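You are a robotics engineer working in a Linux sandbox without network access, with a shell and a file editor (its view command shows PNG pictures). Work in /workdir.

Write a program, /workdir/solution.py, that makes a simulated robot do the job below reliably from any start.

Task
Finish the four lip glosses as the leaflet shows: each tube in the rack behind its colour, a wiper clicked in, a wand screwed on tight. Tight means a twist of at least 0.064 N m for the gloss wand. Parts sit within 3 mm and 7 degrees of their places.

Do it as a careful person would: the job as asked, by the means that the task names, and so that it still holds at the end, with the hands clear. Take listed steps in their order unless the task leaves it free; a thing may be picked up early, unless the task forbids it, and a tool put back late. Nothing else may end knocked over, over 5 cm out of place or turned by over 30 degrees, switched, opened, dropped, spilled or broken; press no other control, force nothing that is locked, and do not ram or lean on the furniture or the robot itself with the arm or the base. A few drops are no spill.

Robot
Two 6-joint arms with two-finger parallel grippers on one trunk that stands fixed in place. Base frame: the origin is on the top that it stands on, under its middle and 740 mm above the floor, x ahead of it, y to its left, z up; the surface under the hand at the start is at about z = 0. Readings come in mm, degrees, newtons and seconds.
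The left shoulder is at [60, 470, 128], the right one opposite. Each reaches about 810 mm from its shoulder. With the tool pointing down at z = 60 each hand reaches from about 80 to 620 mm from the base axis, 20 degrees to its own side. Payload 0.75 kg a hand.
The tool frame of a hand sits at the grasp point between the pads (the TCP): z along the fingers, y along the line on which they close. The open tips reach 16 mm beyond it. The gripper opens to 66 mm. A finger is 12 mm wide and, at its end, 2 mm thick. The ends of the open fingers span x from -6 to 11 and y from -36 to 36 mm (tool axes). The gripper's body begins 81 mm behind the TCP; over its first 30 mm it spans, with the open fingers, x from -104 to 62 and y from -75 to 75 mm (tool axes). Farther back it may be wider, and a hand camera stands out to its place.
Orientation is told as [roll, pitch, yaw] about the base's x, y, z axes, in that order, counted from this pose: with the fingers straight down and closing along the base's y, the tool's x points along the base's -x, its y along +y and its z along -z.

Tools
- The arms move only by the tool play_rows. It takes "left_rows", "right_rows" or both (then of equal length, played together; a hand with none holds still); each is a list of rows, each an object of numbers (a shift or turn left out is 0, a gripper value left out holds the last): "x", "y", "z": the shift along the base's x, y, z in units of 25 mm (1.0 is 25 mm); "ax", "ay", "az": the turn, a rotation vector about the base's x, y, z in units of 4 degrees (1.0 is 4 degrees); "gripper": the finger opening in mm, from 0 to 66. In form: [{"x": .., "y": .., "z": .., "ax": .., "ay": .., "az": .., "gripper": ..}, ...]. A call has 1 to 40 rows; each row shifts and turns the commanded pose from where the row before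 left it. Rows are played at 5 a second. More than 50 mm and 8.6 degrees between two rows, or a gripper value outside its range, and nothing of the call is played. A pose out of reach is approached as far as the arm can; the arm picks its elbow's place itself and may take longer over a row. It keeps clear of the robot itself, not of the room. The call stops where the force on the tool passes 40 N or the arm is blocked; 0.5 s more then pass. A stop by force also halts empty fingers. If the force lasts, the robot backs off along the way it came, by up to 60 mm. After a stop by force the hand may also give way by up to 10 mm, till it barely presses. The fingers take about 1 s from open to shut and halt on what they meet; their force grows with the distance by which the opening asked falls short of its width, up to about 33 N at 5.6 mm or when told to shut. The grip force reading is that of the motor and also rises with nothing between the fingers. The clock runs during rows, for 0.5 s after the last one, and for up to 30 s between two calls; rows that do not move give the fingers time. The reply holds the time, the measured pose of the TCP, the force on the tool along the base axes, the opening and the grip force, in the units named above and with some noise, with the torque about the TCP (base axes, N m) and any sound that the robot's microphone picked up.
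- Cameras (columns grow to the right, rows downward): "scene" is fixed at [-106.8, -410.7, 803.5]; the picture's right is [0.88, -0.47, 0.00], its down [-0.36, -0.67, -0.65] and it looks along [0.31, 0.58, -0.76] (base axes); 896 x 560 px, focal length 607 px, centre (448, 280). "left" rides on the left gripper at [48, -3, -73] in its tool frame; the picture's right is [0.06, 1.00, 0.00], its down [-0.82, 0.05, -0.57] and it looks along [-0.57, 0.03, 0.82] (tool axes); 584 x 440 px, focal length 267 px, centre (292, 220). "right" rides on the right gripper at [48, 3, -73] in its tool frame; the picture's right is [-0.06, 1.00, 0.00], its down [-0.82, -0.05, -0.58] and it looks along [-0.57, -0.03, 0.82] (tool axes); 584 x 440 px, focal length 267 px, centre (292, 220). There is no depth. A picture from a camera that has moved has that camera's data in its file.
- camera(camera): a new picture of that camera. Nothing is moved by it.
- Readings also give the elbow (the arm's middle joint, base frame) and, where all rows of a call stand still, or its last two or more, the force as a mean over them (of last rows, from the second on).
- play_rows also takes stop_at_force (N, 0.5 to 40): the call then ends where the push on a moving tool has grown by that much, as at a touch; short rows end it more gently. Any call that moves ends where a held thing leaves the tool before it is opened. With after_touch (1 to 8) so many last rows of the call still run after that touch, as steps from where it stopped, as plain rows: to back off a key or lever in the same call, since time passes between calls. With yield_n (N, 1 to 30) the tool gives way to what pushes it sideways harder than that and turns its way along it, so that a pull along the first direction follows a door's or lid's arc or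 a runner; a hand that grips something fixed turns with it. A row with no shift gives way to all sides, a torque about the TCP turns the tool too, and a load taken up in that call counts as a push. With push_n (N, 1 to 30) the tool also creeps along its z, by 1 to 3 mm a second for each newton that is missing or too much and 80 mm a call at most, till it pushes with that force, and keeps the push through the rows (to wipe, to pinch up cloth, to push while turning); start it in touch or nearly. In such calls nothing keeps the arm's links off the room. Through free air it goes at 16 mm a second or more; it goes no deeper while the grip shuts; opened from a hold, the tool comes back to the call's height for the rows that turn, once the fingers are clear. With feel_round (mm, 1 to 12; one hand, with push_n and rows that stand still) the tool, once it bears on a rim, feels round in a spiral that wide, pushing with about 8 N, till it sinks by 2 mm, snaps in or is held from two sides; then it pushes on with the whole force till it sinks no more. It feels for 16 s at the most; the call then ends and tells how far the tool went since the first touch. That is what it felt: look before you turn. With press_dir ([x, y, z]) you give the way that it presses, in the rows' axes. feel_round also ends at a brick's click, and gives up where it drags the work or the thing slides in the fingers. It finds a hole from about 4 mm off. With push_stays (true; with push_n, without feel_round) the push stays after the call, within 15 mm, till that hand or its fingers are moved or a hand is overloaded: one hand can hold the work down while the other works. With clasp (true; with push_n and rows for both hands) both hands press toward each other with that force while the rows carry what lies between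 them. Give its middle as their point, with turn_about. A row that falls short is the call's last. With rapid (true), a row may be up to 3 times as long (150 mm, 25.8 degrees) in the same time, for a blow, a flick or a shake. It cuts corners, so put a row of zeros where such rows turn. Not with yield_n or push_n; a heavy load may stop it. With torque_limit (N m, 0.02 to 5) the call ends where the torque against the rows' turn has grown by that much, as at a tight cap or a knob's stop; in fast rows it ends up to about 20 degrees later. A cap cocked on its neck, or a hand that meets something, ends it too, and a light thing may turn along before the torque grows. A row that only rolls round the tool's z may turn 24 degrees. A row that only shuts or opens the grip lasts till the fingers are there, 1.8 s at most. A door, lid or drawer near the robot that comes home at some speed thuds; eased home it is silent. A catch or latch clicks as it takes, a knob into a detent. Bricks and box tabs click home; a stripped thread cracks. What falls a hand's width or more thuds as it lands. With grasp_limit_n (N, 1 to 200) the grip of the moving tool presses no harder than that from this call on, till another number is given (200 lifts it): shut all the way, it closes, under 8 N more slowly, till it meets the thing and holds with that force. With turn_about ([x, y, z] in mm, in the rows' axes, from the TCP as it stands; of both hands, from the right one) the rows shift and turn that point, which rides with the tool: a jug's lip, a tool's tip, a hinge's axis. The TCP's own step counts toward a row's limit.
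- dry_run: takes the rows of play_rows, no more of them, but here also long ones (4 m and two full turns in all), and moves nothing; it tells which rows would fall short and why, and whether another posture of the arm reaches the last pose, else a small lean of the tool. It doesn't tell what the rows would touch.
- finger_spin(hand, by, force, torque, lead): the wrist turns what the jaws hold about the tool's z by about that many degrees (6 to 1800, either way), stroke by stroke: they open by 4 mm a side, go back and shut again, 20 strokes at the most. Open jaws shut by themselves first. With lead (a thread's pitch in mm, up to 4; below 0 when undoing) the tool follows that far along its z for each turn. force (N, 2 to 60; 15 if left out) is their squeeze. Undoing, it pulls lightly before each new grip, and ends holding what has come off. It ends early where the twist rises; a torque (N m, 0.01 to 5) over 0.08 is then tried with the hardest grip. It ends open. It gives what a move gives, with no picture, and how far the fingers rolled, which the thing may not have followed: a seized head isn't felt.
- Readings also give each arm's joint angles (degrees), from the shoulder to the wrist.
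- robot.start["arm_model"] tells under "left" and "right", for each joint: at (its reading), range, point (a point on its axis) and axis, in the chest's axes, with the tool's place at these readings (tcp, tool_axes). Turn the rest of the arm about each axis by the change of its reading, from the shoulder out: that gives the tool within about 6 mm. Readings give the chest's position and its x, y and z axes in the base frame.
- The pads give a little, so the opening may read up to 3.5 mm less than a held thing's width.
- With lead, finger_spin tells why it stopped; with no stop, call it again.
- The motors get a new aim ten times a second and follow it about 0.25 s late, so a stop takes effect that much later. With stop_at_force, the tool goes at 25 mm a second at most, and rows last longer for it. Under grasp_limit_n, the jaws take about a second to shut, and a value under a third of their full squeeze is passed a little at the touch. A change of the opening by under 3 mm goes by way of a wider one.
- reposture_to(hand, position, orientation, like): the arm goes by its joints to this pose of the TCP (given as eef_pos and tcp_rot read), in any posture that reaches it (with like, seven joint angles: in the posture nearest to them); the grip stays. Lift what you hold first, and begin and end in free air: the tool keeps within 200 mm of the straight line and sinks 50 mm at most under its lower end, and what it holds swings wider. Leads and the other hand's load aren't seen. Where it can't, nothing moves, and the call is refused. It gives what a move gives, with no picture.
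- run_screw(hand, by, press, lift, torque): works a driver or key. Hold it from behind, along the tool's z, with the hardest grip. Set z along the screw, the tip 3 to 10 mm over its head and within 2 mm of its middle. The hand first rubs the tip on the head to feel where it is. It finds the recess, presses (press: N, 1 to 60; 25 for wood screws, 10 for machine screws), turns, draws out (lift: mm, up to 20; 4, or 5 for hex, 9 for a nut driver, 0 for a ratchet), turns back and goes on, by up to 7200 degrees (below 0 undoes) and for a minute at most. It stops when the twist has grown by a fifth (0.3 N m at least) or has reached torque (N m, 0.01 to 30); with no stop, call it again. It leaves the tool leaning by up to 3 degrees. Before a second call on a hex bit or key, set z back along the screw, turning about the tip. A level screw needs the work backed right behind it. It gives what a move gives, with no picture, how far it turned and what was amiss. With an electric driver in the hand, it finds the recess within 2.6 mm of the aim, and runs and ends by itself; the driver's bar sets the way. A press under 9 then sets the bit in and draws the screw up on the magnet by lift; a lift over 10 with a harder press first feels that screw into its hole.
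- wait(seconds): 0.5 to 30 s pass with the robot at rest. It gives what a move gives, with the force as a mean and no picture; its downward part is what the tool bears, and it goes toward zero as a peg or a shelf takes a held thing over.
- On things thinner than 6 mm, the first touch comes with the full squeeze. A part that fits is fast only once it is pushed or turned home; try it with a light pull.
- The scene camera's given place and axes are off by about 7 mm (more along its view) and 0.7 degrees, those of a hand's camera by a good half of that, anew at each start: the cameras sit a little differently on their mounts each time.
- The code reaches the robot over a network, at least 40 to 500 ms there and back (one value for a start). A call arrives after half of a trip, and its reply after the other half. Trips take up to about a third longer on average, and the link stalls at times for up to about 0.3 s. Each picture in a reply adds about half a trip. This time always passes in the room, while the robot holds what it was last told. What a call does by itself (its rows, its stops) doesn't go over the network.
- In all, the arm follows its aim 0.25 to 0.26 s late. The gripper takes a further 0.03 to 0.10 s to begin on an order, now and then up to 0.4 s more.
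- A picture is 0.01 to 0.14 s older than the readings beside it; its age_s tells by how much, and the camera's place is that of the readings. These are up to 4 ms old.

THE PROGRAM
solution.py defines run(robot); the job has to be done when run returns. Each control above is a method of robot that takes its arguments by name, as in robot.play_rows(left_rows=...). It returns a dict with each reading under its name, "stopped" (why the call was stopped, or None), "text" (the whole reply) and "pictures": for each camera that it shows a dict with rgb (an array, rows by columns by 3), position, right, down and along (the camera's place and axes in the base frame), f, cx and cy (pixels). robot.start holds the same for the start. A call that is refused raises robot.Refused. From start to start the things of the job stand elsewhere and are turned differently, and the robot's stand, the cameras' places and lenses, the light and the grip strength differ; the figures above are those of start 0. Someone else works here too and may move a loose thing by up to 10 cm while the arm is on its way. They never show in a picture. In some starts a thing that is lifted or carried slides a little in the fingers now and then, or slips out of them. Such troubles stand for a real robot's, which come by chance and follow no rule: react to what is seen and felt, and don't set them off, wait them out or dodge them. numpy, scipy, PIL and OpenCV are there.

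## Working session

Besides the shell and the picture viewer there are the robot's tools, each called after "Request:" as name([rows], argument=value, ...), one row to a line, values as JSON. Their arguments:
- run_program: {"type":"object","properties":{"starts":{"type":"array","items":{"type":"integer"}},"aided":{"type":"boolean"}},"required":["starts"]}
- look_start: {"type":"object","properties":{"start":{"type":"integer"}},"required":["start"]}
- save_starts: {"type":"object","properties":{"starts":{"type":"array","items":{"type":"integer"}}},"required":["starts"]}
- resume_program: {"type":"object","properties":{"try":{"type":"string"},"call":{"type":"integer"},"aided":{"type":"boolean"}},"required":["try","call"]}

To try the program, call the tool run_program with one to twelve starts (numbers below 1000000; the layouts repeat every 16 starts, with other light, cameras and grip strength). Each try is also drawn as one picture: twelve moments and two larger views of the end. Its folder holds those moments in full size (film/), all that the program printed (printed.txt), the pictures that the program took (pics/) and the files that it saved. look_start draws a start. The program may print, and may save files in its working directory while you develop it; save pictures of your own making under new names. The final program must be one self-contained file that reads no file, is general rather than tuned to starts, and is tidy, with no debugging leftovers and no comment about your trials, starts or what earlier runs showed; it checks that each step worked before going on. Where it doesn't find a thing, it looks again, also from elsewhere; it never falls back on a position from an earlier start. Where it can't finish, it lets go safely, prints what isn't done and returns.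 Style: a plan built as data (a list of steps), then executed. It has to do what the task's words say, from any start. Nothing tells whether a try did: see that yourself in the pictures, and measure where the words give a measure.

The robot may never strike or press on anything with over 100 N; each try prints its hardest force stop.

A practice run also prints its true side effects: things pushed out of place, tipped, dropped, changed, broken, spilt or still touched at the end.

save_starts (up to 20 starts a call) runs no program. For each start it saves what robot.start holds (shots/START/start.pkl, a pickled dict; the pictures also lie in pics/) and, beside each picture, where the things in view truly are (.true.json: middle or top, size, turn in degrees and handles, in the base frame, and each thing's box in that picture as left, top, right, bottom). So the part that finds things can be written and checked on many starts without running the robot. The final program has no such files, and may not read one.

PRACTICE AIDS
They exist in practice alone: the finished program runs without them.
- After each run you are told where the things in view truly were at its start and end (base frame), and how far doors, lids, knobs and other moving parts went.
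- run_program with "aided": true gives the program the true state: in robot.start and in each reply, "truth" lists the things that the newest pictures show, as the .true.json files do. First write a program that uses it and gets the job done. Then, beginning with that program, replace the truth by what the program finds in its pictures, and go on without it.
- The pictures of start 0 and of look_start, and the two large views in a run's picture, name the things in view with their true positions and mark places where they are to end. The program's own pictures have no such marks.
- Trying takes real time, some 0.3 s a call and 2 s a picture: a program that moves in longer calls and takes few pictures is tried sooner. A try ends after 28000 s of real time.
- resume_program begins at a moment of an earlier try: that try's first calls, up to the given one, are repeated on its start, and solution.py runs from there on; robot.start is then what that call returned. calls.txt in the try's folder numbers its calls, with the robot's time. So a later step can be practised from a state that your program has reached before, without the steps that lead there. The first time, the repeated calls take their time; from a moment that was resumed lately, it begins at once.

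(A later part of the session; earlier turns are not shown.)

```bash
cd /workdir; sed -n 561,1080p solution.py
```

```text
        for _ in range(3):
            misses, slopes = [], []
            for view, (points, pixels, normals, _, _) in zip(views, traces):
                seen = view.camera.inner(pose.outer(points))
                across = (normals * seen[:, :2]).sum(1) / seen[:, 2]
                push = np.c_[normals, -across] * view.focal / seen[:, 2:] @ view.camera.axes.T @ guess.axes
                lever = points @ pose.axes.T @ guess.axes
                slopes.append(np.c_[push, np.radians(np.cross(lever, push))] * spread)
                misses.append(((pixels - view.middle) * normals).sum(1) - across * view.focal)
            misses, slopes = np.concatenate(misses), np.vstack(slopes)
            weighted = slopes.T * strengths / (1 + (misses * 3 / reach) ** 2)
            change += np.linalg.solve(weighted @ slopes + np.eye(6), weighted @ misses - change)
            pose = guess @ Pose((change * spread)[:3], turn((change * spread)[3:]))
    return pose, strengths @ np.exp(-misses ** 2 / 1.5) / max(sum(trace[4] for trace in traces), 12)


# ---------------------------------------------------------------- calibration

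class Calibration:
    """Learns each arm's joint offsets and camera mount from what the cameras see of things at rest.

    A sighting ties points of a body to pixels. A body keeps one placement (x, y, turn) for as long
    as nothing touches it and the sightings agree; the fingertips are points of the tool itself.
    """

    def __init__(self, arms):
        self.arms = arms
        self.postures = {arm: [] for arm in arms}
        self.rows = {arm: np.zeros((0, 10)) for arm in arms}
        self.placements = np.zeros((0, 3))
        self.resting = {}
        self.cost = 0.0

    def record(self, view, placement, points, pixels, normals, sigma):
        self.postures[view.arm].append(view.q)
        labels = np.tile([len(self.postures[view.arm]) - 1, placement, view.focal / sigma], (len(points), 1))
        rows = np.c_[labels, points, (pixels - view.middle) / view.focal, normals]
        self.rows[view.arm] = np.vstack([self.rows[view.arm], rows])

    def see_fingers(self, views):
        """Sight the fingers' straight edges in the mean of some pictures: they tell how the camera sits."""
        view = copy.copy(views[-1])
        view.rgb = np.mean([each.rgb for each in views], 0)
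        shape = [(finger(view.width, side, 22), dark) for side in (1, -1)]
        points, normals = map(np.vstack, zip(*(view.outline(view.tool.outer(solid)) for solid, _ in shape)))
        shifts = box(*[np.arange(-14, 14.1, 1.5)] * 2, np.arange(-18, 18.1, 3)) @ view.tool.axes.T
        pixels = view.pixels(points + shifts[:, None])
        inside, outside = (np.minimum(light(view.sample(pixels + step * normals)), 90) for step in (-3, 3))
        guess = view.tool.shifted(shifts[(outside - inside).sum(1).argmax()])
        pose, score = fit([view], shape, guess, [6, 6, 6, 0.4, 0.4, 0.4], (6, 4, 3, 2), fingers=False)
        points, pixels, normals, _, _ = view.trace(shape, pose, 2, fingers=False)
        good = (points[:, 2] > -5) & (norm(view.pixels(pose.outer(points)) - pixels) < 0.8)
        if score < 0.55:
            raise Trouble(f"the {view.arm.name} camera does not show its fingers clearly")
        self.record(view, -1, points[good], pixels[good], normals[good], 0.6)
        self.solve()

    def see(self, view, body, pose, points, pixels, sigma=0.3):
        """Sight points of a body. It gets a new placement unless they agree with the one it has."""
        points, pixels = np.repeat(points, 2, 0), np.repeat(pixels, 2, 0)
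        normals = np.tile(np.eye(2), (len(points) // 2, 1))
        before = [arm.errors for arm in self.arms], self.placements, self.rows[view.arm], self.cost
        if body in self.resting:
            self.record(view, self.resting[body], points, pixels, normals, sigma)
            if self.solve() < before[3] + 20 + 2.5 * len(points):
                return self.pose_of(body)
            errors, self.placements, self.rows[view.arm], _ = before
            for arm, old in zip(self.arms, errors):
                arm.errors = old
        self.record(view, self.place(body, pose), points, pixels, normals, sigma)
        self.solve()
        return self.pose_of(body)

    def see_outline(self, views, thing, screens):
        """Sight a thing's outline in all pictures that show it well."""
        placement = self.place(thing.kind, thing.pose)
        for view in views:
            view.aim()
            pose, score = fit([view], thing.kind.shape, thing.pose, [4, 4, 3, 0.7, 0.7, 1], (8, 5, 3, 2), screens)
            points, pixels, normals, _, count = view.trace(thing.kind.shape, pose, 2, screens)
            good = np.flatnonzero(norm(view.pixels(pose.outer(points)) - pixels) < 1)[::2]
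            if score > 0.6 and count > 30 and norm(view.camera.place - pose.place) < 520:
                self.record(view, placement, points[good], pixels[good], normals[good], 1.0)
        self.solve()

    def place(self, body, pose):
        self.resting[body] = len(self.placements)
        self.placements = np.vstack([self.placements, [*pose.place[:2], heading(pose.axes[:, 0])]])
        return self.resting[body]

    def pose_of(self, body):
        x, y, angle = self.placements[self.resting[body]]
        return Pose([x, y, 0], about_z(angle))

    def touched(self):
        self.resting = {}

    def misses(self, arm, errors, placements):
        rows = self.rows[arm]
        posture, placement = rows[:, :2].astype(int).T
        weight, points, slopes, normals = rows[:, 2], rows[:, 3:6], rows[:, 6:8], rows[:, 8:]
        x, y, angle = np.vstack([placements, np.zeros(3)])[placement].T
        flat = (points[:, 0] + 1j * points[:, 1]) * np.exp(1j * np.radians(angle))
        place, axes = arm.tool_at(np.array(self.postures[arm]), errors)
        outer = np.c_[flat.real + x, flat.imag + y, points[:, 2]] - place[posture]
        seen = arm.mount(errors).inner(np.where(placement[:, None] < 0, points, (outer[:, None] @ axes[posture])[:, 0]))
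        return ((seen[:, :2] / seen[:, 2:] - slopes) * normals).sum(1) * weight

    def solve(self):
        """Gauss-Newton over both arms' errors and all placements. Gives the cost that is left."""
        count = len(SPREAD)
        first = count * len(self.arms)
        for _ in range(10):
            prior = np.r_[np.tile(SPREAD, len(self.arms)) ** -2.0, np.full(self.placements.size, 1e-6)]
            offsets = np.r_[np.concatenate([arm.errors for arm in self.arms]), np.zeros(self.placements.size)]
            matrix, pull, self.cost = np.diag(prior), -prior * offsets, prior @ offsets ** 2
            for i, arm in enumerate(self.arms):
                if not len(self.rows[arm]):
                    continue
                misses = self.misses(arm, arm.errors, self.placements)
                slopes = np.zeros((len(misses), len(prior)))
                for j, step in enumerate(np.eye(count) * 1e-3):
                    slopes[:, i * count + j] = (self.misses(arm, arm.errors + step, self.placements) - misses) * 1e3
                placement = self.rows[arm][:, 1].astype(int)
                resting = np.flatnonzero(placement >= 0)
                for j, step in enumerate(np.eye(3) * 1e-3):
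                    slope = (self.misses(arm, arm.errors, self.placements + step) - misses) * 1e3
                    slopes[resting, first + 3 * placement[resting] + j] = slope[resting]
                softness = np.sqrt(1 + misses ** 2 / 4)
                matrix, pull = matrix + slopes.T / softness @ slopes, pull - slopes.T / softness @ misses
                self.cost += 8 * (softness - 1).sum()
            step = np.linalg.solve(matrix, pull)
            for i, arm in enumerate(self.arms):
                arm.errors = arm.errors + step[i * count:(i + 1) * count]
            self.placements = self.placements + step[first:].reshape(-1, 3)
            if step @ pull < 0.05:
                break
        return self.cost


# ---------------------------------------------------------------- the things of the job

COLOURS = {"pink": (1, 0.68, 0.84), "orange": (1, 0.6, 0.33), "red": (1, 0.25, 0.3), "purple": (0.83, 0.43, 1)}
TUBE_HUES = {"pink": -19, "orange": 12, "red": -1, "purple": -77}
WORK_RADIUS = 580.0
RACK_TOP = 27.0
RACK_BODY = (-103.7, 103.7), (-30.75, 30.75), (0, RACK_TOP)
DOTS = box((-78, -26, 26, 78), (-18.2,), (RACK_TOP,))
DOT = ring(7.8, 0)
POCKETS = DOTS + [0, 27, 0]
RACK_WALLS = [block(RACK_BODY[0], ys, RACK_BODY[2]) for ys in ((-30.75, -3.5), (21, 30.75))]
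RACK_WALLS += [block(np.clip([x - 13.5, x + 13.5], *RACK_BODY[0]), *RACK_BODY[1:]) for x in range(-104, 105, 52)]
NESTS, PEGS, HOLES = (box((-81, -27, 27, 81), (y,), (z,)) for y, z in ((45, 64), (-55, 27), (-20, 91)))
APPLICATOR = np.vstack([ring(*each) for each in ((2, -67), (2.4, -71), (2.1, -74.5), (1.4, -76.6), (0.6, -78))])
TRAY_FLOOR = block((-120, 120), (-120, 120), (-30, 5))
TRAY_SHAPE = [(box((-120, 120), (-120, 120), (0, 7)), not_green)]


class Kind:
    """What a kind of thing looks like and what room it takes. A part's origin is the middle of its top."""

    def __init__(self, name, shape, blocks, **facts):
        self.name, self.shape, self.blocks = name, shape, blocks
        self.__dict__.update(facts)


class Thing:
    def __init__(self, kind, pose, colour=None):
        self.kind, self.pose, self.colour = kind, pose, colour
        self.tints = None       # the colours that were seen within it
        self.stray = False      # not simply in a slot of its tray
        self.fast = False       # clicked in or screwed tight

    def blocks(self):
        return placed(self.kind.blocks, self.pose)

    def heart(self):
        return self.pose.outer([0, 0, -self.kind.heart])

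    def tip(self):
        return self.pose.outer([0, 0, -self.kind.length])

    def landmarks(self):
        """Points that a good picture of a part shows."""
        return self.pose.outer(ring(self.kind.width / 3, *np.linspace(0, -0.5 * self.kind.length, 3))[::8])

    def balls(self):
        """Balls (x, y, z, radius) that stand for a part's bulk."""
        balls = []
        for middle, half, _ in self.blocks():
            radius = min(half)
            sides = [np.linspace(-spare, spare, 2 * int(spare / max(radius, 3)) + 3) for spare in half - radius]
            points = np.unique(box(*sides), axis=0)
            points = points[norm(points[:, :2]) < half[0] - radius + 0.5]
            balls.append(np.c_[middle.outer(points), np.full(len(points), radius)])
        return np.vstack(balls)

    def gaps(self, solids):
        """How far each of a part's balls stays from the solids."""
        balls = self.balls()
        return solids.distance(balls[:, :3]) - balls[:, 3]


RACK = Kind("rack", [(solid, any_colour) for solid in [*DOTS[:, None] + DOT, box(*RACK_BODY)]], [block(*RACK_BODY)])
TUBE_TRAY = Kind("tube tray", TRAY_SHAPE,
                 [TRAY_FLOOR, block((-104, 104), (28, 62), (0, 11.7)), block((-100, 100), (-62, -48), (0, 14.7))]
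                 + [rod(2.5, (14, 22), x, y) for x, y, _ in PEGS])
WAND_TRAY = Kind("wand tray", TRAY_SHAPE,
                 [TRAY_FLOOR, block((-108, 108), (-37, -3), (50, 55))]
                 + [block((x - 2, x + 2), (-37, -3), (0, 50)) for x in (-106, 106)])
LEAFLET = Kind("leaflet", [], placed([block((-5, 60), (-215, 215), (0, 295))], Pose([0, 0, 0], turn([0, 24, 0]))))

# heart: depth of the piece that stands out in pictures; core: points that show its colour;
# sure: share of its outline that a true match shows; lying: tilts at which it is laid down, and its top's heights;
# depths: where the pads can take it; pad: which point of them does; squeeze: in N; spins: the grasps round its axis;
# top: its height in the rack; entry: the depths by which it is let into its seat; capture: how far off it goes in;
# beyond: by how much its seat looks farther from the camera than it is.
TUBE = Kind("tube",
            [(ring(8, 0), light), (ring(5.35, 0), dark), (box((-8.3, 8.3), (-8.3, 8.3), (-17.5, -55)), vivid)],
            [block((-11, 11), (-11, 11), (-59, -12)), rod(8, (-12, 0))],
            length=59, width=22, heart=36, core=ring(3, -24, -32, -40, -48)[::8], sure=0.4, lying={90: 11},
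            depths=(23, 40), pad=(3, 0, 11), squeeze=200, spins=range(0, 360, 90),
            top=64, entry=(4, 11, 18, 23), capture=1.4, beyond=0.6)
WIPER = Kind("wiper",
             [(ring(7.47, 0, -3), any_colour), (np.vstack([ring(5.65, -3, -9.5), ring(4.3, -12)]), any_colour),
              (ring(5.5, 0), dark), (ring(2.7, -12), dark)],
             [rod(7.4, (-3, 0)), rod(5, (-12, -3))],
             length=12, width=14.8, heart=4, core=ring(3, -2, -5, -8)[::4], sure=0.55, lying={76: 8, 105: 9.5},
             depths=(1.5, 7), pad=(3.5, 0, 13.2), squeeze=18, spins=range(0, 360, 15),
             top=68.5, entry=(3, 5.5, 8), capture=1.5, beyond=-0.6)
WAND = Kind("wand",
            [(solid, any_colour) for solid in (ring(11.15, -1.3, -36), ring(1.6, -37, -67), APPLICATOR)],
            [rod(11.3, (-36, 0)), rod(2, (-78, -36))],
            length=78, width=22.6, heart=18, core=ring(3, -6, -14, -22, -30)[::8], sure=0.55, lying={90: 11.3},
            depths=(19, 10, 30, 48, 60), pad=(3, 0, 11), squeeze=200, spins=range(0, 360, 15),
            top=96, entry=(5, 14, 30, 44, 51), capture=2.2, beyond=0.3)
STEM = 3.6
NECK = [(ring(8, 0, -11), any_colour)]
SLOTS = {TUBE: (TUBE_TRAY, NESTS), WIPER: (TUBE_TRAY, PEGS), WAND: (WAND_TRAY, HOLES)}


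# ---------------------------------------------------------------- finding things

CELL = 4.0
GRID = box(np.arange(20, 620, CELL), np.arange(-600, 600, CELL), (0,)).reshape(150, 300, 3)


def dot_colour(view, middle):
    """The name of the colour that a picture shows round a point, or None."""
    rgb = np.median(view.sample(view.pixels(middle + DOT / 2)), 0)
    gaps = norm(np.array(list(COLOURS.values())) - rgb / (rgb.max() + 1e-6))
    return list(COLOURS)[gaps.argmin()] if gaps.min() < 0.3 and share(vivid, rgb) > 0.085 else None


def find_dots(view):
    """The coloured dots that a picture shows on the level of the rack's top: colour and pixel of each."""
    image, dots = share(vivid, cv2.GaussianBlur(view.rgb, (0, 0), 0.8)), []
    masks = [(image > level).astype(np.uint8) for level in (0.22, 0.14, 0.09)]      # bright light bleaches them
    contours = [each for mask in masks for each in cv2.findContours(mask, cv2.RETR_LIST, cv2.CHAIN_APPROX_NONE)[0]]
    for contour in contours:
        pixels = contour[:, 0].astype(float)
        if len(pixels) < 14 or any(norm(pixel - pixels.mean(0)) < 8 for _, pixel in dots):
            continue
        points = view.hit(pixels, RACK_TOP)
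        radii = norm(points - points.mean(0))
        if not 5.5 < radii.mean() < 11 or radii.std() > 0.16 * radii.mean():
            continue
        if norm(points.mean(0)) > WORK_RADIUS or view.shows(pixels, 1).mean() < 0.85:
            continue
        pose, score = fit([view], [(DOT, any_colour)], Pose(points.mean(0)), [2, 2, 15, 0, 0, 0], (3, 2))
        if score > 0.55 and dot_colour(view, pose.place):
            dots.append((dot_colour(view, pose.place), view.pixels(pose.place)))
    return dots


def lay_flat(model, points):
    """The pose on the table that takes the model's points to these, and the worst gap that is left."""
    a, b = ((each - each.mean(0))[:, :2] @ [1, 1j] for each in (model, points))
    axes = about_z(np.degrees(np.angle(np.vdot(a, b))))
    pose = Pose(at_height(points.mean(0) - axes @ model.mean(0), 0), axes)
    return pose, norm(pose.outer(model) - points).max()


def find_rack(view, order=None):
    """The rack's pose, its colours in order, and the dots that it was found by. None if it is not seen.

    Until the order is known, all four dots must show, and the pockets' side is told by the rack's body.
    """
    dots = find_dots(view)
    for count in (4, 3, 2) if order else (4,):
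        best = None
        for chosen in itertools.combinations(dots, count):
            names, pixels = [name for name, _ in chosen], np.array([pixel for _, pixel in chosen])
            if len(set(names)) < count:
                continue
            points = view.hit(pixels, RACK_TOP)
            along = np.argsort(norm(points - points[norm(points - points[0]).argmax()]))
            for colours in [order] if order else [[names[i] for i in way] for way in (along, along[::-1])]:
                model = DOTS[[colours.index(name) for name in names]]
                pose, gap = lay_flat(model, points)
                body = view.pixels(pose.outer(box(np.linspace(-100, 100, 21), (-28, 0, 26), (RACK_TOP,))))
                bare = share(green, view.sample(body))[view.shows(body)] > 0.05
                if gap < 3 + 0.07 * np.ptp(model[:, 0]) and len(bare) and bare.mean() < 0.4:
                    if best is None or bare.mean() + gap / 50 < best[0]:
                        best = bare.mean() + gap / 50, pose, colours, model, pixels
        if best:
            return best[1:]
    return None


def marks(view, kind):
    """How much each pixel looks like a thing of this kind."""
    rgb = view.rgb
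    if kind is WIPER:
        rims = cv2.morphologyEx(rgb.min(-1), cv2.MORPH_TOPHAT, np.ones((9, 9)))
        return np.clip((rims - 20) / 20, 0, 2.5)
    if kind is TUBE:
        return np.clip(share(vivid, rgb) * 12 - 2, 0, 1)
    if kind is WAND:
        return np.clip(share(copper, rgb) * 12 - 1.6, 0, 1)
    if kind is LEAFLET:
        return 1.0 * (light(rgb) > 115) * (np.abs(share(green, rgb)) < 0.045) - (share(green, rgb) > 0.06)
    return np.clip(share(not_green, rgb) / 0.06, -1, 1)


def level_maps(views, kind, levels, known=(), ground=None):
    """How much each cell of the grid looks like a thing of this kind, at each level, by all pictures.

    What the known blocks cover in a picture is left out, and so is all that lies off the ground's cells.
    """
    total, count = 0.0, 0.7
    for view in views:
        free = np.pad(1 - view.hidden[7:-7, 7:-7], 7).astype(np.float32)
        for middle, half, _ in known:
            free *= 1 - view.silhouette(middle.outer(box(*np.outer(half + 1.5, [-1, 1]))))
        if ground is not None:
            pixels = np.indices(free.shape[::-1]).T
            free *= view.sample((view.hit(pixels, 0) - GRID[0, 0])[..., 1::-1] / CELL, ground)
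        image = cv2.GaussianBlur(np.dstack([marks(view, kind).astype(np.float32) * free, free]), (0, 0), 3)
        steep = unit(GRID - view.camera.place)[..., 2] < -0.5
        seen = view.sample(np.array([view.pixels(GRID + [0, 0, z]) for z in levels]), image)
        total, count = total + steep * seen[..., 0], count + steep * seen[..., 1]
    return total / count


def find_patch(evidence, half, headings):
    """The pose of the rectangle whose rim best parts the evidence from its lack, and how well it does."""
    around = box(*[np.arange(-60, 61) * CELL] * 2, (0,)).reshape(121, 121, 3)
    best = (None, -np.inf)
    for angle in headings:
        beyond = (np.abs(around @ about_z(angle))[..., :2] - half).max(-1)
        kernel = np.clip(-beyond / CELL, -1, 1) * (np.abs(beyond) < 24)
        agreement = cv2.filter2D(evidence, -1, kernel / np.abs(kernel).sum(), borderType=cv2.BORDER_CONSTANT)
        if agreement.max() > best[1]:
            best = Pose(GRID.reshape(-1, 3)[agreement.argmax()], about_z(angle)), agreement.max()
    return best


def find_leaflet(views):
    """The leaflet's pose: the middle of its foot, with x pointing the way that it leans."""
    pose, score = find_patch(level_maps(views, LEAFLET, [2])[0], (40, 210), np.arange(-30, 31, 1.5))
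    if score < 0.3:
        raise Trouble("the leaflet is not in the pictures")
    return pose @ Pose([-40, 0, 0])


def find_trays(views):
    """The poses of the two trays, but for quarter turns."""
    evidence, poses = level_maps(views, TUBE_TRAY, [5])[0], []
    for _ in range(2):
        pose, score = find_patch(evidence, (120, 120), range(0, 90, 3))
        if score < 0.45:
            raise Trouble("a tray is not in the pictures")
        evidence[np.abs(pose.inner(GRID)).max(-1) < 120] = -0.5
        poses.append(fit(best_views(views, pose.place), TRAY_SHAPE, pose, [6, 6, 0, 0, 0, 3], (8, 5, 3))[0])
    return poses


def find_bare_spots(views):
    """Points round which the mat is bare."""
    evidence = cv2.blur(level_maps(views, TUBE_TRAY, [0])[0], (21, 21))
    return GRID[::10, ::10][evidence[::10, ::10] < -0.5]


def best_views(views, point, screens=None):
    """The pictures that show a point largest. Those in which the screens hide it serve only for lack of others."""
    points = point + ring(8, 0)
    framed = [view for view in views if view.shows(view.pixels(points), 5).mean() > 0.8]
    plain = [view for view in framed if screens and screens.hide(view.camera.place, points).mean() < 0.6]
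    return sorted(plain or framed, key=lambda view: norm(view.camera.place - point))[:5]


def find_blobs(views, kind, known):
    """Points over the mat or a tray at which many pictures show something like this kind of part."""
    ground = cv2.medianBlur((np.abs(level_maps(views, TUBE_TRAY, [3])[0]) > 0.5).astype(np.uint8), 3)
    ground = cv2.morphologyEx(ground, cv2.MORPH_CLOSE, np.ones((21, 21)))
    levels = np.arange(8, 98, 6) if kind is not WIPER else np.r_[7:38:5, 57:73:5]
    votes = level_maps(views, kind, levels, known, ground) * ground
    points = GRID + np.multiply.outer(levels, UP)[:, None, None]
    points, votes = points[votes > 0.2], votes[votes > 0.2]
    free = (Solids(known).distance(points) > 1) & (norm(points) < WORK_RADIUS)
    points, votes, found = points[free], votes[free], []
    while len(points) and len(found) < 6:
        gaps = norm(points - points[votes.argmax()])
        found.append(np.average(points[gaps < 16], 0, np.maximum(votes[gaps < 16] - 0.8 * votes.max(), 0)))
        points, votes = points[gaps > 24], votes[gaps > 24]
    return found


def tint_agrees(views, part):
    """How well the colours within a part's outline suit its kind, from 0 to 1. The part keeps them."""
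    rgb = part.tints = np.vstack([view.sample(view.pixels(part.pose.outer(part.kind.core))) for view in views])
    if part.kind is WIPER:
        suits = np.abs(share(green, rgb)) < 0.045
    else:
        suits = (share(vivid if part.kind is TUBE else copper, rgb) > 0.14) | (rgb.min(-1) > 190)
    return min(1, 1.6 * suits.mean())


def tube_hue(tube):
    strengths = share(vivid, tube.tints)
    r, g, b = np.median(tube.tints[strengths >= np.percentile(strengths, 60)], 0)
    return np.degrees(np.arctan2(0.87 * (g - b), r - (g + b) / 2))


def near_guesses(pose, slack):
    return [pose.shifted(shift) for shift in box(*[(-slack, 0, slack)] * 2, (0,))]


def match(views, kind, guesses, spread, screens, reaches=(8, 5, 3, 2)):
    """Fit a part from each of some guesses. Gives the best, and how well its edges agree."""
    if not views:
        return Thing(kind, guesses[0]), 0.0
    pose, score = max((fit(views, kind.shape, guess, spread, reaches, screens) for guess in guesses), key=by_score)
    return Thing(kind, pose), score


def recognise(views, kind, guess, spread, screens, reaches):
    """Fit a part that may not be there at all: its colour has to agree as well."""
    part, score = match(views, kind, [guess], spread, screens, reaches)
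    return part, score and score * tint_agrees(views, part)


def match_slot(views, kind, pose, screens):
    return recognise(best_views(views, pose.place), kind, pose, [2.5, 2.5, 1, 0, 0, 0], screens, (6, 4, 2))


def tilted_axes(tilt, step=30):
    return [about_z(angle) @ turn([0, tilt, 0]) for angle in range(0, 360, step)]


def match_stray(views, kind, heart, screens, floors):
    """Fit a part of which only the place is known, standing or lying any way, as long as something bears it."""
    views = best_views(views, heart, screens)
    attitudes = tilted_axes(min(kind.lying)) + tilted_axes(48, 45) + tilted_axes(132, 45)
    attitudes += [about_z(angle) @ end for angle in ((0, 30, 60) if kind is TUBE else (0,))
                  for end in (np.eye(3), FINGERS_DOWN)]
    spread = [4, 4, 4, 12, 12, 12 if kind is TUBE else 0]

    def attempt(guess, count, reaches):
        part, score = recognise(views[:count], kind, guess, spread, screens, reaches)
        if kind is TUBE:      # only its neck tells one end from the other
            score *= 0.6 + 0.8 * fit(views[:count], NECK, part.pose, [1, 1, 1, 0, 0, 0], (3, 2), screens)[1]
        gaps, balls = part.gaps(screens), part.balls()
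        floating, sunk = gaps.min() - 3, -min(*gaps[balls[:, 3] == balls[0, 3]], *part.gaps(floors)) - 2.5
        unseen = np.mean([screens.hide(view.camera.place, balls[:, :3]) for view in views[:count]] or 0)
        score /= 1 + (max(floating, 0) / 8) ** 2 + (max(sunk, 0) / 5) ** 2 + 0.12 * unseen
        return part, score * (0.85 if part.pose.axis[2] < -0.5 else 1)

    def roughly(point):
        """The likeliest poses of a part whose heart is about there."""
        guesses = [Pose(point + kind.heart * axes[:, 2], axes) for axes in attitudes]
        return [part.pose for part, _ in sorted((attempt(guess, 4, (7, 4)) for guess in guesses), key=by_score)[-5:]]

    def shaken(part):
        """Poses round a fit, which may have caught on the wrong edges: slid, swung, or found anew."""
        middle = Pose(part.heart())
        slides = [np.eye(3)[i] * size * step for i, size in enumerate((kind.width, kind.width, kind.length / 2))
                  for step in (-0.36, -0.17, 0.17, 0.36)]
        return ([part.pose @ Pose(slide) for slide in slides] + roughly(middle.place)
                + [middle.spun(angle) @ middle.inverse() @ part.pose for angle in (-10, -4, 4, 10, 180)])

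    guesses, best = roughly(heart), (None, -1)
    while (found := max((attempt(guess, 5, (5, 3, 2)) for guess in guesses), key=by_score))[1] > best[1] + 0.01:
        best, guesses = found, shaken(found[0]) if found[1] > 0.1 else [found[0].pose]
    best[0].pose = best[0].pose.shifted(UP * max(0, -best[0].gaps(floors).min()))
    return best


# ---------------------------------------------------------------- room for the hands

CLEAR = 112.0      # between jobs, a hand and its load stay above this height
TABLE = block((-400, 1200), (-900, 900), (-100, 0))
TRUNK = [rod(28, (0, 600)), rod(55, (0, 50))]
TRUNK += [rod(radius, (0, top), 60, y) for radius, top in ((110, 25), (65, 110)) for y in (-470, 470)]
HAND_BODY = [((-45, 20), (-72, 72), (-78, -50)), ((-100, 58), (-71, 71), (-136, -85)),
             ((30, 68), (-20, 20), (-96, -66))]
SWERVES = [(30, 0, 0), (60, 30, 0), (20, 0, 50), (30, 80, 0), (40, 50, 90), (110, 80, 0), (60, 160, 0),
           (110, -40, 0), (90, 120, 120)]      # upward, toward the shoulder, away from the trunk


def hand_balls(width, load=None):
    """Balls (x, y, z, radius) in the tool's axes that cover the hand and its load."""
    balls = [load.balls()] if load else []
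    for back, side in itertools.product((0, 4, 8, 13, 19, 26, 34, 43, 54, 66), (1, -1)):
        corners = finger(width, side, back)[4:]
        points = np.vstack([corners, (corners[0::2] + corners[1::2]) / 2])
        balls.append(np.c_[points, np.full(6, 0.3 + 0.04 * back)])
    for spans in HAND_BODY:
        points = box(*(np.linspace(low, high, int((high - low) / 26) + 2) for low, high in spans))
        points = points[np.any((points == np.min(spans, 1)) | (points == np.max(spans, 1)), 1)]
        balls.append(np.c_[points, np.full(len(points), 8)])
    return np.vstack(balls)


def clearance(arm, q, balls, solids):
    """How far the hand and the forearm stay from the solids, for each of a stack of postures."""
    place, axes = arm.tool_at(q, arm.errors)
    points = place[..., None, :] + balls[:, :3] @ np.swapaxes(axes, -1, -2)
    elbow, _, wrist, flange = np.moveaxis(arm.chain.forward(q)[2][..., 2:, :], -2, 0)
```

```bash
cd /workdir; sed -n 1081,1545p solution.py
```

```text
    limb = np.stack([(wrist + flange) / 2] + [wrist + part * (elbow - wrist) for part in (0, 0.2, 0.4)], -2)
    gaps = np.minimum((solids.distance(points) - balls[:, 3]).min(-1), solids.distance(limb).min(-1) - 45)
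    return np.nan_to_num(gaps, nan=-np.inf)


def strain(arm, q):
    """How awkward each posture is: twisted, stretched or near a joint's end. Infinite if it is out of range."""
    margins = np.nan_to_num(np.minimum(q - arm.chain.limits[:, 0], arm.chain.limits[:, 1] - q)).clip(0)
    cost = np.abs(q[..., 3]) / 70 + np.abs(q[..., 5]) / 300 + 3 * np.exp(-margins / 7).sum(-1)
    return np.where(arm.chain.allows(q), cost + 8 * np.exp((STRETCHED - q[..., 2]) / 16), np.inf)


def raised(pose, balls, height=CLEAR):
    """The tool's pose straight above this one at which all of the balls clear the height."""
    return pose.shifted(UP * max(0, height - (pose.outer(balls[:, :3])[:, 2] - balls[:, 3]).min()))


def rise(arm, least=0.0, step=30.0):
    """Take a hand straight up until it and its load are clear, as far as the arm reaches."""
    goal = raised(arm.pose().shifted(UP * least), hand_balls(arm.width, arm.load))
    path = arm.line(arm.q, goal, step)
    path = path[path[:, 2] > STRETCHED - 2]
    if len(path) and goal.place[2] > arm.pose().place[2] + 8:
        arm.follow(path)


def way_across(arm, end, balls, solids):
    """A path to a posture that keeps the balls off the solids: the plain one, or else one that bends aside."""
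    middle = (arm.q + end) / 2
    inward, outward = (unit(way * [1, 1, 0]) for way in (arm.shoulder - arm.pose(middle).place, arm.pose(end).place))
    shifts = [UP * up + inward * back + outward * out for up, back, out in SWERVES]
    routes = [[arm.joints_for(arm.pose(q).shifted(shift)) for q in postures]
              for postures in ([middle], [arm.q, end]) for shift in shifts]
    rated = []
    for vias in [[]] + [vias for vias in routes if arm.chain.allows(np.array(vias)).all()]:
        path = np.vstack([arm.sweep(a, b) for a, b in zip([arm.q, *vias], [*vias, end])])
        gaps = clearance(arm, path, balls, solids)
        rated.append((path, gaps.min() - min(14, gaps[0] - 2, gaps[-1] - 2)))
        if rated[-1][1] >= 0:
            break
    path, spare = max(rated, key=by_score)
    if spare < -8:
        raise NoWay(f"the {arm.name} hand has no free way to {arm.pose(end).place.round()}")
    return path


def glide(arm, goal, point, step):
    """Work a point of the tool toward its goal in straight steps, each of which makes up for the last."""
    for left in range(int(norm(arm.miss(goal, point)[:3]) / step), -1, -1):
        way = goal.place - arm.pose().place
        arm.go(goal.shifted(-UP * way[2] * left / (left + 1)), step / 2)
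    arm.settle(goal, point)


def in_sight(arm, tools, points, width, solids):
    """What share of the points the camera has in plain sight, from each of a stack of tool poses."""
    mount = arm.mount()
    local = (points - tools.place[:, None]) @ tools.axes
    seen, rays = mount.inner(local), local - mount.place
    shown = np.all(np.abs(seen[..., :2]) < seen[..., 2:] * [1.0, 0.75], -1)
    at_tips = mount.place + rays * (16 - mount.place[2]) / np.maximum(rays[..., 2:], 1)
    shown &= (at_tips[..., 0] > 11) | (np.abs(at_tips[..., 1]) < width / 2 - 2)
    if arm.load:
        shown &= ~Solids(arm.load.blocks()).hide(mount.place, local)
    eyes = tools.place + tools.axes @ mount.place
    return (shown & ~solids.hide(eyes[:, None], points + 0 * eyes[:, None])).mean(-1)


def poses_around(arm, point, height):
    """Tool poses on a level from which the camera looks at a point, from all sides."""
    poses = []
    for facing, lean in itertools.product(range(0, 360, 30), (-20, -5, 10, 25)):
        axes = hand_axes(facing, lean)
        eye, ray = axes @ arm.mount().place, axes @ turn([0, -12, 0]) @ UP
        poses.append(Pose(point + ray * (height + eye[2] - point[2]) / ray[2] - eye, axes))
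    return poses


def poses_beside(pose, step):
    """Tool poses that are shifted by some steps from this one, on the level."""
    across, steps = about_z(heading(pose.axes[:, 1])), np.arange(-3, 4) * step
    return [pose.shifted(across @ shift) for shift in box(steps, steps, (0,))]


def waypoints(shifts, step):
    """Points along the way through some shifts, no farther apart than the step."""
    legs = [np.linspace(a, b, int(norm(b - a) / step) + 2)[1:] for a, b in zip(shifts, shifts[1:])]
    return np.vstack([shifts[0], *legs])


def ways_to(part, solids):
    """The ways in to a part, and out with it from under what lies over it: the cost and the shifts of each pair."""
    balls = part.balls()

    def rated(shifts):
        path = waypoints(shifts + [shifts[-1] + 76 * UP], 2.5)
        gaps = (solids.distance(balls[:, :3] + path[:, None]) - balls[:, 3]).min(-1)
        scrape, tightness = max(min(gaps[0], 0) - gaps.min(), 0), max(7 - gaps[-24:].min(), 0)
        return 12 * scrape + tightness + norm(shifts[-1]) / 30, shifts

    ways = [rated([0 * UP])]
    if ways[0][0] > 1 and abs(part.pose.axis[2]) < 0.85:
        for angle in heading(part.pose.axis) + np.arange(0, 360, 45):
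            draws = [[0 * UP, 9 * UP, about_z(angle) @ [draw, 0, 9]] for draw in range(12, 90, 12)]
            ways.append(min(map(rated, draws), key=by_cost))
    least = min(map(by_cost, ways))
    ways = [(cost - least, shifts) for cost, shifts in sorted(ways, key=by_cost) if cost < least + 6]
    return ([(cost, (shifts[:1], shifts)) for cost, shifts in ways if len(shifts) > 1]
            + [(cost, (shifts,)) for cost, shifts in ways])


def hold_of(kind, lean, depth, roll=0):
    """A part's pose in the tool's axes when the fingers take it at this lean to its axis, so far below its top."""
    axes = hand_axes(0, lean) @ about_z(roll)
    return Pose(-depth * UP - axes @ kind.pad, axes).inverse()


def girth(kind, hold):
    """How thick a part is between the pads: a wand that lies awkwardly is taken by its stem."""
    return STEM if kind is WAND and hold.inner(kind.pad)[2] < -42 else kind.width


def spans(width, load):
    """Whether fingers that are shut to this width can have the load between them."""
    return girth(load.kind, load.pose) - 6 < width < load.kind.width + 2.5


def crowding(gaps):
    """The cost of leaving no more than these gaps. A graze is dear, and more than that is ruled out."""
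    return np.select([gaps > 0, gaps > -2.5], [18 / (np.abs(gaps) + 1.5), 12 + 8 * gaps * (gaps - 1)], np.inf)


def brushes(part, tool, balls, shifts):
    """Whether a hand that comes to the part along these shifts runs into it."""
    gaps = (Solids(part.blocks()).distance(tool.outer(balls[:, :3]) + shifts[:, None]) - balls[:, 3]).min(-1)
    return gaps.min() < min(gaps[0], 3) - 1


def best_spin(arm, part, hold, ways, opening, solids):
    """Of the ways to turn a grasp round a part's axis, the cost and the spin of the best.

    The open hand must be free along the shifts of its way in and of its way out, and from their ends straight up.
    """
    tools = {spin: part.pose.spun(spin) @ hold.inverse() for spin in part.kind.spins}
    tools, best = {spin: tool for spin, tool in tools.items() if tool.axis[2] < -0.2}, (np.inf, None)
    if not tools:
        return best
    balls, carried = hand_balls(opening), hand_balls(opening, Thing(part.kind, hold))
    ways = [waypoints(shifts + [shifts[-1] + 41 * UP], 7) for shifts in ways]
    shifts = np.vstack(ways)
    poses = [[*map(tool.shifted, shifts), raised(tool.shifted(shifts[-1]), carried)] for tool in tools.values()]
    q = arm.joints_for(stack(sum(poses, []))).reshape(len(poses), -1, 6)
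    costs = strain(arm, q)
    costs = (costs[:, 0] + costs.max(1)) / 2 + np.where(np.ptp(q, axis=1).max(1) < 70, 0, np.inf)
    costs += bool(arm.load) * np.nan_to_num(np.abs(q[:, 0, 5] - arm.q[5])) / 300      # no swinging round for little
    bounds = costs + crowding(clearance(arm, q[:, 0], balls, solids))
    for i in np.argsort(bounds):
        if bounds[i] < best[0] and not brushes(part, poses[i][0], balls, ways[0]):
            cost = costs[i] + crowding(clearance(arm, q[i], balls, solids).min())
            best = min(best, (cost, list(tools)[i]), key=by_cost)
    return best


# ---------------------------------------------------------------- the bench

PARK = (240, 440, 280)
SURVEY = [(260, 370, -90), (340, 320, -90), (360, 170, 45), (300, 170, 90), (250, 60, 0), (280, 120, -90),
          (260, 270, 0), (180, 270, -90)]      # the left hand's x, y and facing; the right one mirrors them
SHIFTS = (0, 0, 20, -20, 10, -10)      # for each attempt at a step: how far from those places the cameras survey


class Bench:
    """What stands where, as the hands' cameras have seen it, and how the hands get about."""

    def __init__(self, robot):
        self.arms = [Arm(robot, "left"), Arm(robot, "right")]
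        self.calibration = Calibration(self.arms)
        self.parked = set()
        self.known = False      # whether what follows can be trusted
        self.order = None       # the colours of the rack's dots
        self.fixtures = {}      # by kind: rack, trays, leaflet
        self.loose = []         # parts that are still to be used
        self.mounted = {}       # by kind and colour: parts in the rack
        self.bare = None        # free spots of the mat
        self.fumbles = collections.Counter()      # by arm and hold: how often that grasp has failed
        self.presses = collections.Counter()      # by colour: how often its wiper was pressed home
        self.turned = collections.Counter()       # by colour: how far its wand has been screwed

    def parts(self):
        return [*self.loose, *self.mounted.values()]

    def blocks(self, *without):
        things = [*self.fixtures.values(), *self.parts()]
        return [each for thing in things if thing not in without for each in thing.blocks()]

    def solids(self, *without):
        return Solids([TABLE, *TRUNK, *self.blocks(*without)])

    def slots(self, kind):
        tray, slots = SLOTS[kind]
        return [self.fixtures[tray].pose @ Pose(slot) for slot in slots]

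    def seat(self, kind, colour):
        """A part as it will stand in the rack: a tube in its pocket, a wiper or a wand on that tube."""
        pocket = POCKETS[self.order.index(colour)]
        return Thing(kind, self.fixtures[RACK].pose @ Pose(at_height(pocket, kind.top)), colour)

    def seats(self, kind):
        """The poses in the rack that wait for such a part: it is the next to go into their column."""
        below = list(SLOTS).index(kind)
        return [self.seat(kind, colour).pose for colour in COLOURS if len(self.column(colour)) == below]

    def column(self, colour):
        return [part for part in self.mounted.values() if part.colour == colour]

    def dots(self):
        return self.fixtures[RACK].pose.outer(DOTS)

    def rack_moved(self, before):
        return norm(self.dots() - before.outer(DOTS)).max() > 12

    def set_rack(self, pose):
        rack = self.fixtures.setdefault(RACK, Thing(RACK, pose))
        for part in self.mounted.values():
            part.pose = pose @ rack.pose.inverse() @ part.pose
        rack.pose = pose

    # ------------------------------------------------------------ getting about

    def travel(self, arm, goal, width=None):
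        """Take a hand to the goal, with the other one parked."""
        for other in self.arms:
            if other is not arm:
                self.park(other)
        self.parked.discard(arm)
        self.move(arm, goal, None if arm.load else width)

    def park(self, arm):
        if arm not in self.parked:
            self.move(arm, Pose(np.multiply(PARK, [1, arm.side, 1]), hand_axes(0)), OPEN)
            self.parked.add(arm)

    def move(self, arm, goal, width):
        """Go straight to a goal that is near and free to reach; else up, across and down."""
        balls, solids = hand_balls(max(arm.width, width or 0), arm.load), self.solids()
        path = arm.line(arm.q, goal, 20)
        short = len(path) < 12 and arm.chain.allows(path).all() and np.abs(path - arm.q).max() < 70
        if not short or clearance(arm, path, balls, solids).min() < 8:
            rise(arm)
            heights = np.linspace(raised(goal, balls).place[2] - goal.place[2], 0, 9)
            above = arm.joints_for(stack([goal.shifted(UP * height) for height in heights]))
            above = above[above[:, 2] > STRETCHED - 2]
            if not len(above):
                raise NoWay(f"the {arm.name} arm does not reach {goal.place.round()}")
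            path = way_across(arm, above[0], balls, solids)
            if heights[0] > 1:
                path = np.vstack([path, above[0], above[0], arm.line(above[0], goal, 20)])
        arm.follow(path, width)

    def vantage(self, arm, poses, points, width, bias, without=(), earlier=()):
        """Of these tool poses, the free one that shows the points best and is least like the earlier views."""
        tools = stack(poses)
        q = arm.joints_for(tools)
        costs = strain(arm, q) / 2 + bias + 8 * (1 - in_sight(arm, tools, points, width, self.solids(*without)))
        rays = unit(tools.place + tools.axes @ arm.mount().place - points.mean(0))
        for view in earlier:
            apart = norm(rays - unit(view.camera.place - points.mean(0)))
            costs += np.nan_to_num(4 * np.exp(-apart / 0.35) + 2 * np.exp(-np.abs(q[:, 5] - view.q[5]) / 50))
        balls, solids = hand_balls(width, arm.load), self.solids()
        order = np.argsort(costs)[:np.isfinite(costs).sum()]
        return next((poses[i] for i in order if clearance(arm, q[i], balls, solids) > 8), None)

    def look_round(self, arm, points, count, height=CLEAR + 22):
        """Pictures of some points from different sides."""
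        views, poses = [], poses_around(arm, points.mean(0), height)
        if LEAFLET not in self.fixtures:
            poses = [pose for pose in poses if pose.place[0] < 400]
        while poses and len(views) < count:
            detour = np.nan_to_num(np.abs(arm.joints_for(stack(poses)) - arm.q).max(1)) / 200
            best = self.vantage(arm, poses, points, OPEN, detour, earlier=views)
            if not best:
                break
            poses.remove(best)
            with contextlib.suppress(NoWay):
                self.travel(arm, best, OPEN)
                views.append(arm.look())
        return views

    def look_from_near(self, arm, pose, points, step, without=()):
        """A picture of some points, from the tool's pose or from as little beside it as shows them."""
        poses, width = poses_beside(pose, step), arm.width if arm.load else OPEN
        best = self.vantage(arm, poses, points, width, norm(stack(poses).place - pose.place) / 60, without)
        if not best:
            raise Trouble(f"the {arm.name} camera has no free view of {points.mean(0).round()}")
        self.travel(arm, best, width)
        return arm.look()

    # ------------------------------------------------------------ finding everything

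    def survey(self, attempt):
        """Look over the whole bench with both hands, and find all that the job still needs.

        Each attempt looks from other places. Half way through them, the calibration is begun anew.
        """
        shift, anew = SHIFTS[attempt], LEAFLET not in self.fixtures or attempt == len(SHIFTS) // 2
        self.calibration = Calibration(self.arms) if anew else self.calibration
        self.calibration.touched()
        views = []
        for arm in self.arms:
            for x, y, facing in SURVEY:
                pose = Pose([x + shift, arm.side * (y + shift), 270], hand_axes(arm.side * facing, -25))
                self.travel(arm, pose, OPEN)
                views.append(arm.look())
            if anew:
                self.calibration.see_fingers(views[-len(SURVEY):])
        self.survey_rack(views, self.arms[::-1] if anew else [])
        self.survey_trays(views)
        self.fixtures[LEAFLET] = Thing(LEAFLET, find_leaflet(views))
        self.bare = find_bare_spots(views)
        doubted = [part for part in self.parts() if part.stray]
        self.loose, self.mounted = [], {key: part for key, part in self.mounted.items() if not part.stray}
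        for kind in SLOTS:
            self.survey_slots(views, kind, doubted)
        for kind in (TUBE, WAND, WIPER):
            self.survey_strays(views, kind, doubted)
        self.name_colours()
        self.known = True

    def survey_rack(self, views, arms):
        """Find the rack and calibrate by its dots. These arms add pictures from close by for that."""
        for view in views:
            view.aim()
        if not self.order:
            orders = [found[1] for found in map(find_rack, views) if found]
            if not orders:
                raise Trouble("no picture shows the rack with its four colours")
            self.order = max(orders, key=orders.count)
        if not sum(map(self.sight_rack, views)):
            raise Trouble("no picture shows the rack")
        for arm in arms:
            for view in self.look_round(arm, self.dots(), 4, height=190):
                self.sight_rack(view)
                views.append(view)

    def sight_rack(self, view):
        """Two dots alone may be a print on the leaflet: they count only where the rack has just been seen."""
        view.aim()
        pose, _, points, pixels = find_rack(view, self.order) or [None] * 4
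        seen = bool(pose) and fit([view], RACK.shape, pose, [3, 3, 8, 1, 1, 1.5])[1] > 0.4
        if seen and len(points) == 2:
            seen = RACK in self.calibration.resting and norm(pose.place - self.fixtures[RACK].pose.place) < 70
        if seen:
            self.set_rack(self.calibration.see(view, RACK, pose, points, pixels))
        return seen

    def survey_trays(self, views):
        """Find the trays, tell which is which and how each is turned, and calibrate by their rims."""
        def likeness(tray, pose):
            if tray in self.fixtures:
                return -norm(self.fixtures[tray].pose.change_to(pose))
            return sum(match_slot(views, kind, pose @ Pose(slot), None)[1] ** 2
                       for kind, (holder, slots) in SLOTS.items() if holder is tray for slot in slots)

        def best_turn(tray, pose):
            turns = [pose.spun(angle) for angle in range(0, 360, 90)]
            return max(((Thing(tray, each), likeness(tray, each)) for each in turns), key=by_score)

        for view in views:
            view.aim()
        pairs = [(best_turn(TUBE_TRAY, first), best_turn(WAND_TRAY, second))
                 for first, second in itertools.permutations(find_trays(views))]
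        trays = [tray for tray, _ in max(pairs, key=lambda pair: sum(map(by_score, pair)))]
        for tray in trays:
            self.calibration.see_outline(views, tray, Solids(self.fixtures[RACK].blocks() + trays[1].blocks()[1:]))
        self.set_rack(self.calibration.pose_of(RACK))
        for tray in trays:
            self.fixtures[tray.kind] = Thing(tray.kind, self.calibration.pose_of(tray.kind))
        for view in views:
            view.aim()

    def lacks(self, part, others=()):
        """Whether the job still needs such a part, and none is known at its place."""
        known = self.parts()
        if sum(each.kind is part.kind for each in known) == len(COLOURS):
            return False
        return all(norm(part.heart() - each.heart()) > 0.7 * min(part.kind.width, each.kind.width)
                   for each in [*known, *others])

    def survey_slots(self, views, kind, doubted):
        found = [match_slot(views, kind, slot, self.solids()) for slot in self.slots(kind)]
        for part, score in sorted(found, key=by_score, reverse=True):
            if score > kind.sure - 0.1 and self.lacks(part, doubted):
                self.loose.append(part)

    def survey_strays(self, views, kind, doubted):
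        """Find the parts that are not plainly in their slots: where they were last, off the rack, then on it."""
        for part in doubted:
            if part.kind is kind and self.lacks(part):
                views += self.examine(kind, part.heart())
        tried = []
        for bearers in ([], [self.fixtures[RACK]]):
            if sum(part.kind is kind for part in self.parts()) < len(COLOURS):
                found = [self.match_stray(views, kind, point) for point in self.blobs(views, kind, bearers)]
                found += [match_slot(views, kind, seat, self.solids()) for seat in self.seats(kind) if bearers]
                for part, score in sorted(found, key=by_score, reverse=True):
                    if score > 0.6 * kind.sure and self.lacks(part, tried):
                        tried.append(part)
                        views += self.examine(kind, part.heart())

    def blobs(self, views, kind, bearers=()):
        """Points that look like such a part and are none that is known: on the mat, the trays or the bearers."""
        trays = self.fixtures[TUBE_TRAY], self.fixtures[WAND_TRAY]
        return find_blobs(views, kind, TRUNK + self.blocks(*trays, *bearers) + trays[1].blocks()[1:])

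    def match_stray(self, views, kind, point):
        rack = self.fixtures[RACK]
        firm = [TABLE, *TRUNK, *placed(RACK_WALLS, rack.pose)]
        floors = [self.fixtures[tray].blocks()[0] for tray in (TUBE_TRAY, WAND_TRAY)]
        return match_stray(views, kind, point, Solids(firm + self.blocks(rack)), Solids(firm + floors))

    def examine(self, kind, point):
        """Look from close by for a part that seems to be about this point, and enter it if so. Gives the pictures."""
        views = []
        for _ in range(2):
            arm = min(self.arms, key=lambda each: norm(point - each.shoulder))
            views += self.look_round(arm, point + ring(kind.width / 2, 0)[::8], 3)
            part, score = self.best_match(views, kind, point)
            if score < 0.5 * kind.sure or norm(part.heart() - point) < 15:
                break
            point = part.heart()
        rival = self.match_stray(views, WAND, part.heart())[1] if kind is TUBE else 0
        if score > max(kind.sure, rival) and self.lacks(part):
            part.stray = True
            self.loose.append(part)
        return views

    def best_match(self, views, kind, point):
        found = [match_slot(views, kind, berth, self.solids())
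                 for berth in self.slots(kind) + self.seats(kind) if norm(Thing(kind, berth).heart() - point) < 20]
        found = [(part, 1.1 * score) for part, score in found] + [self.match_stray(views, kind, point)]
        if views and max(map(by_score, found)) < kind.sure + 0.05:
            nearby = [blob for blob in self.blobs(views, kind, [self.fixtures[RACK]]) if norm(blob - point) < 50]
            found += [self.match_stray(views, kind, blob) for blob in nearby[:2]]
        return max(found, key=by_score)

    def name_colours(self):
        tubes = [part for part in self.loose if part.kind is TUBE]
        hues = list(map(tube_hue, tubes))
        wanted = [colour for colour in COLOURS if (TUBE, colour) not in self.mounted]
        best = min(itertools.permutations(wanted, len(tubes)),
                   key=lambda colours: sum(wrap(hue - TUBE_HUES[colour]) ** 2 for hue, colour in zip(hues, colours)))
        for tube, colour in zip(tubes, best):
            tube.colour = colour


# ---------------------------------------------------------------- carrying a part to its seat

Grasp = collections.namedtuple("Grasp", "cost arm part hold spin ways opening")
EASY = 18.0        # the cost up to which a carry is made without looking for a better way
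DETOUR = 12.0      # the cost of setting a part down and taking it anew
RETRIES = [(0, 0), (0, 0), (-1, 0), (1, 0), (-0.5, 0.9), (-0.5, -0.9), (0.5, 0.9), (0.5, -0.9), (-2, 0), (2, 0),
           (-1.5, 1), (-1.5, -1), (0, 1.8), (0, -1.8)]      # in a part's capture


def spin_at(arm, part, hold, solids):
```

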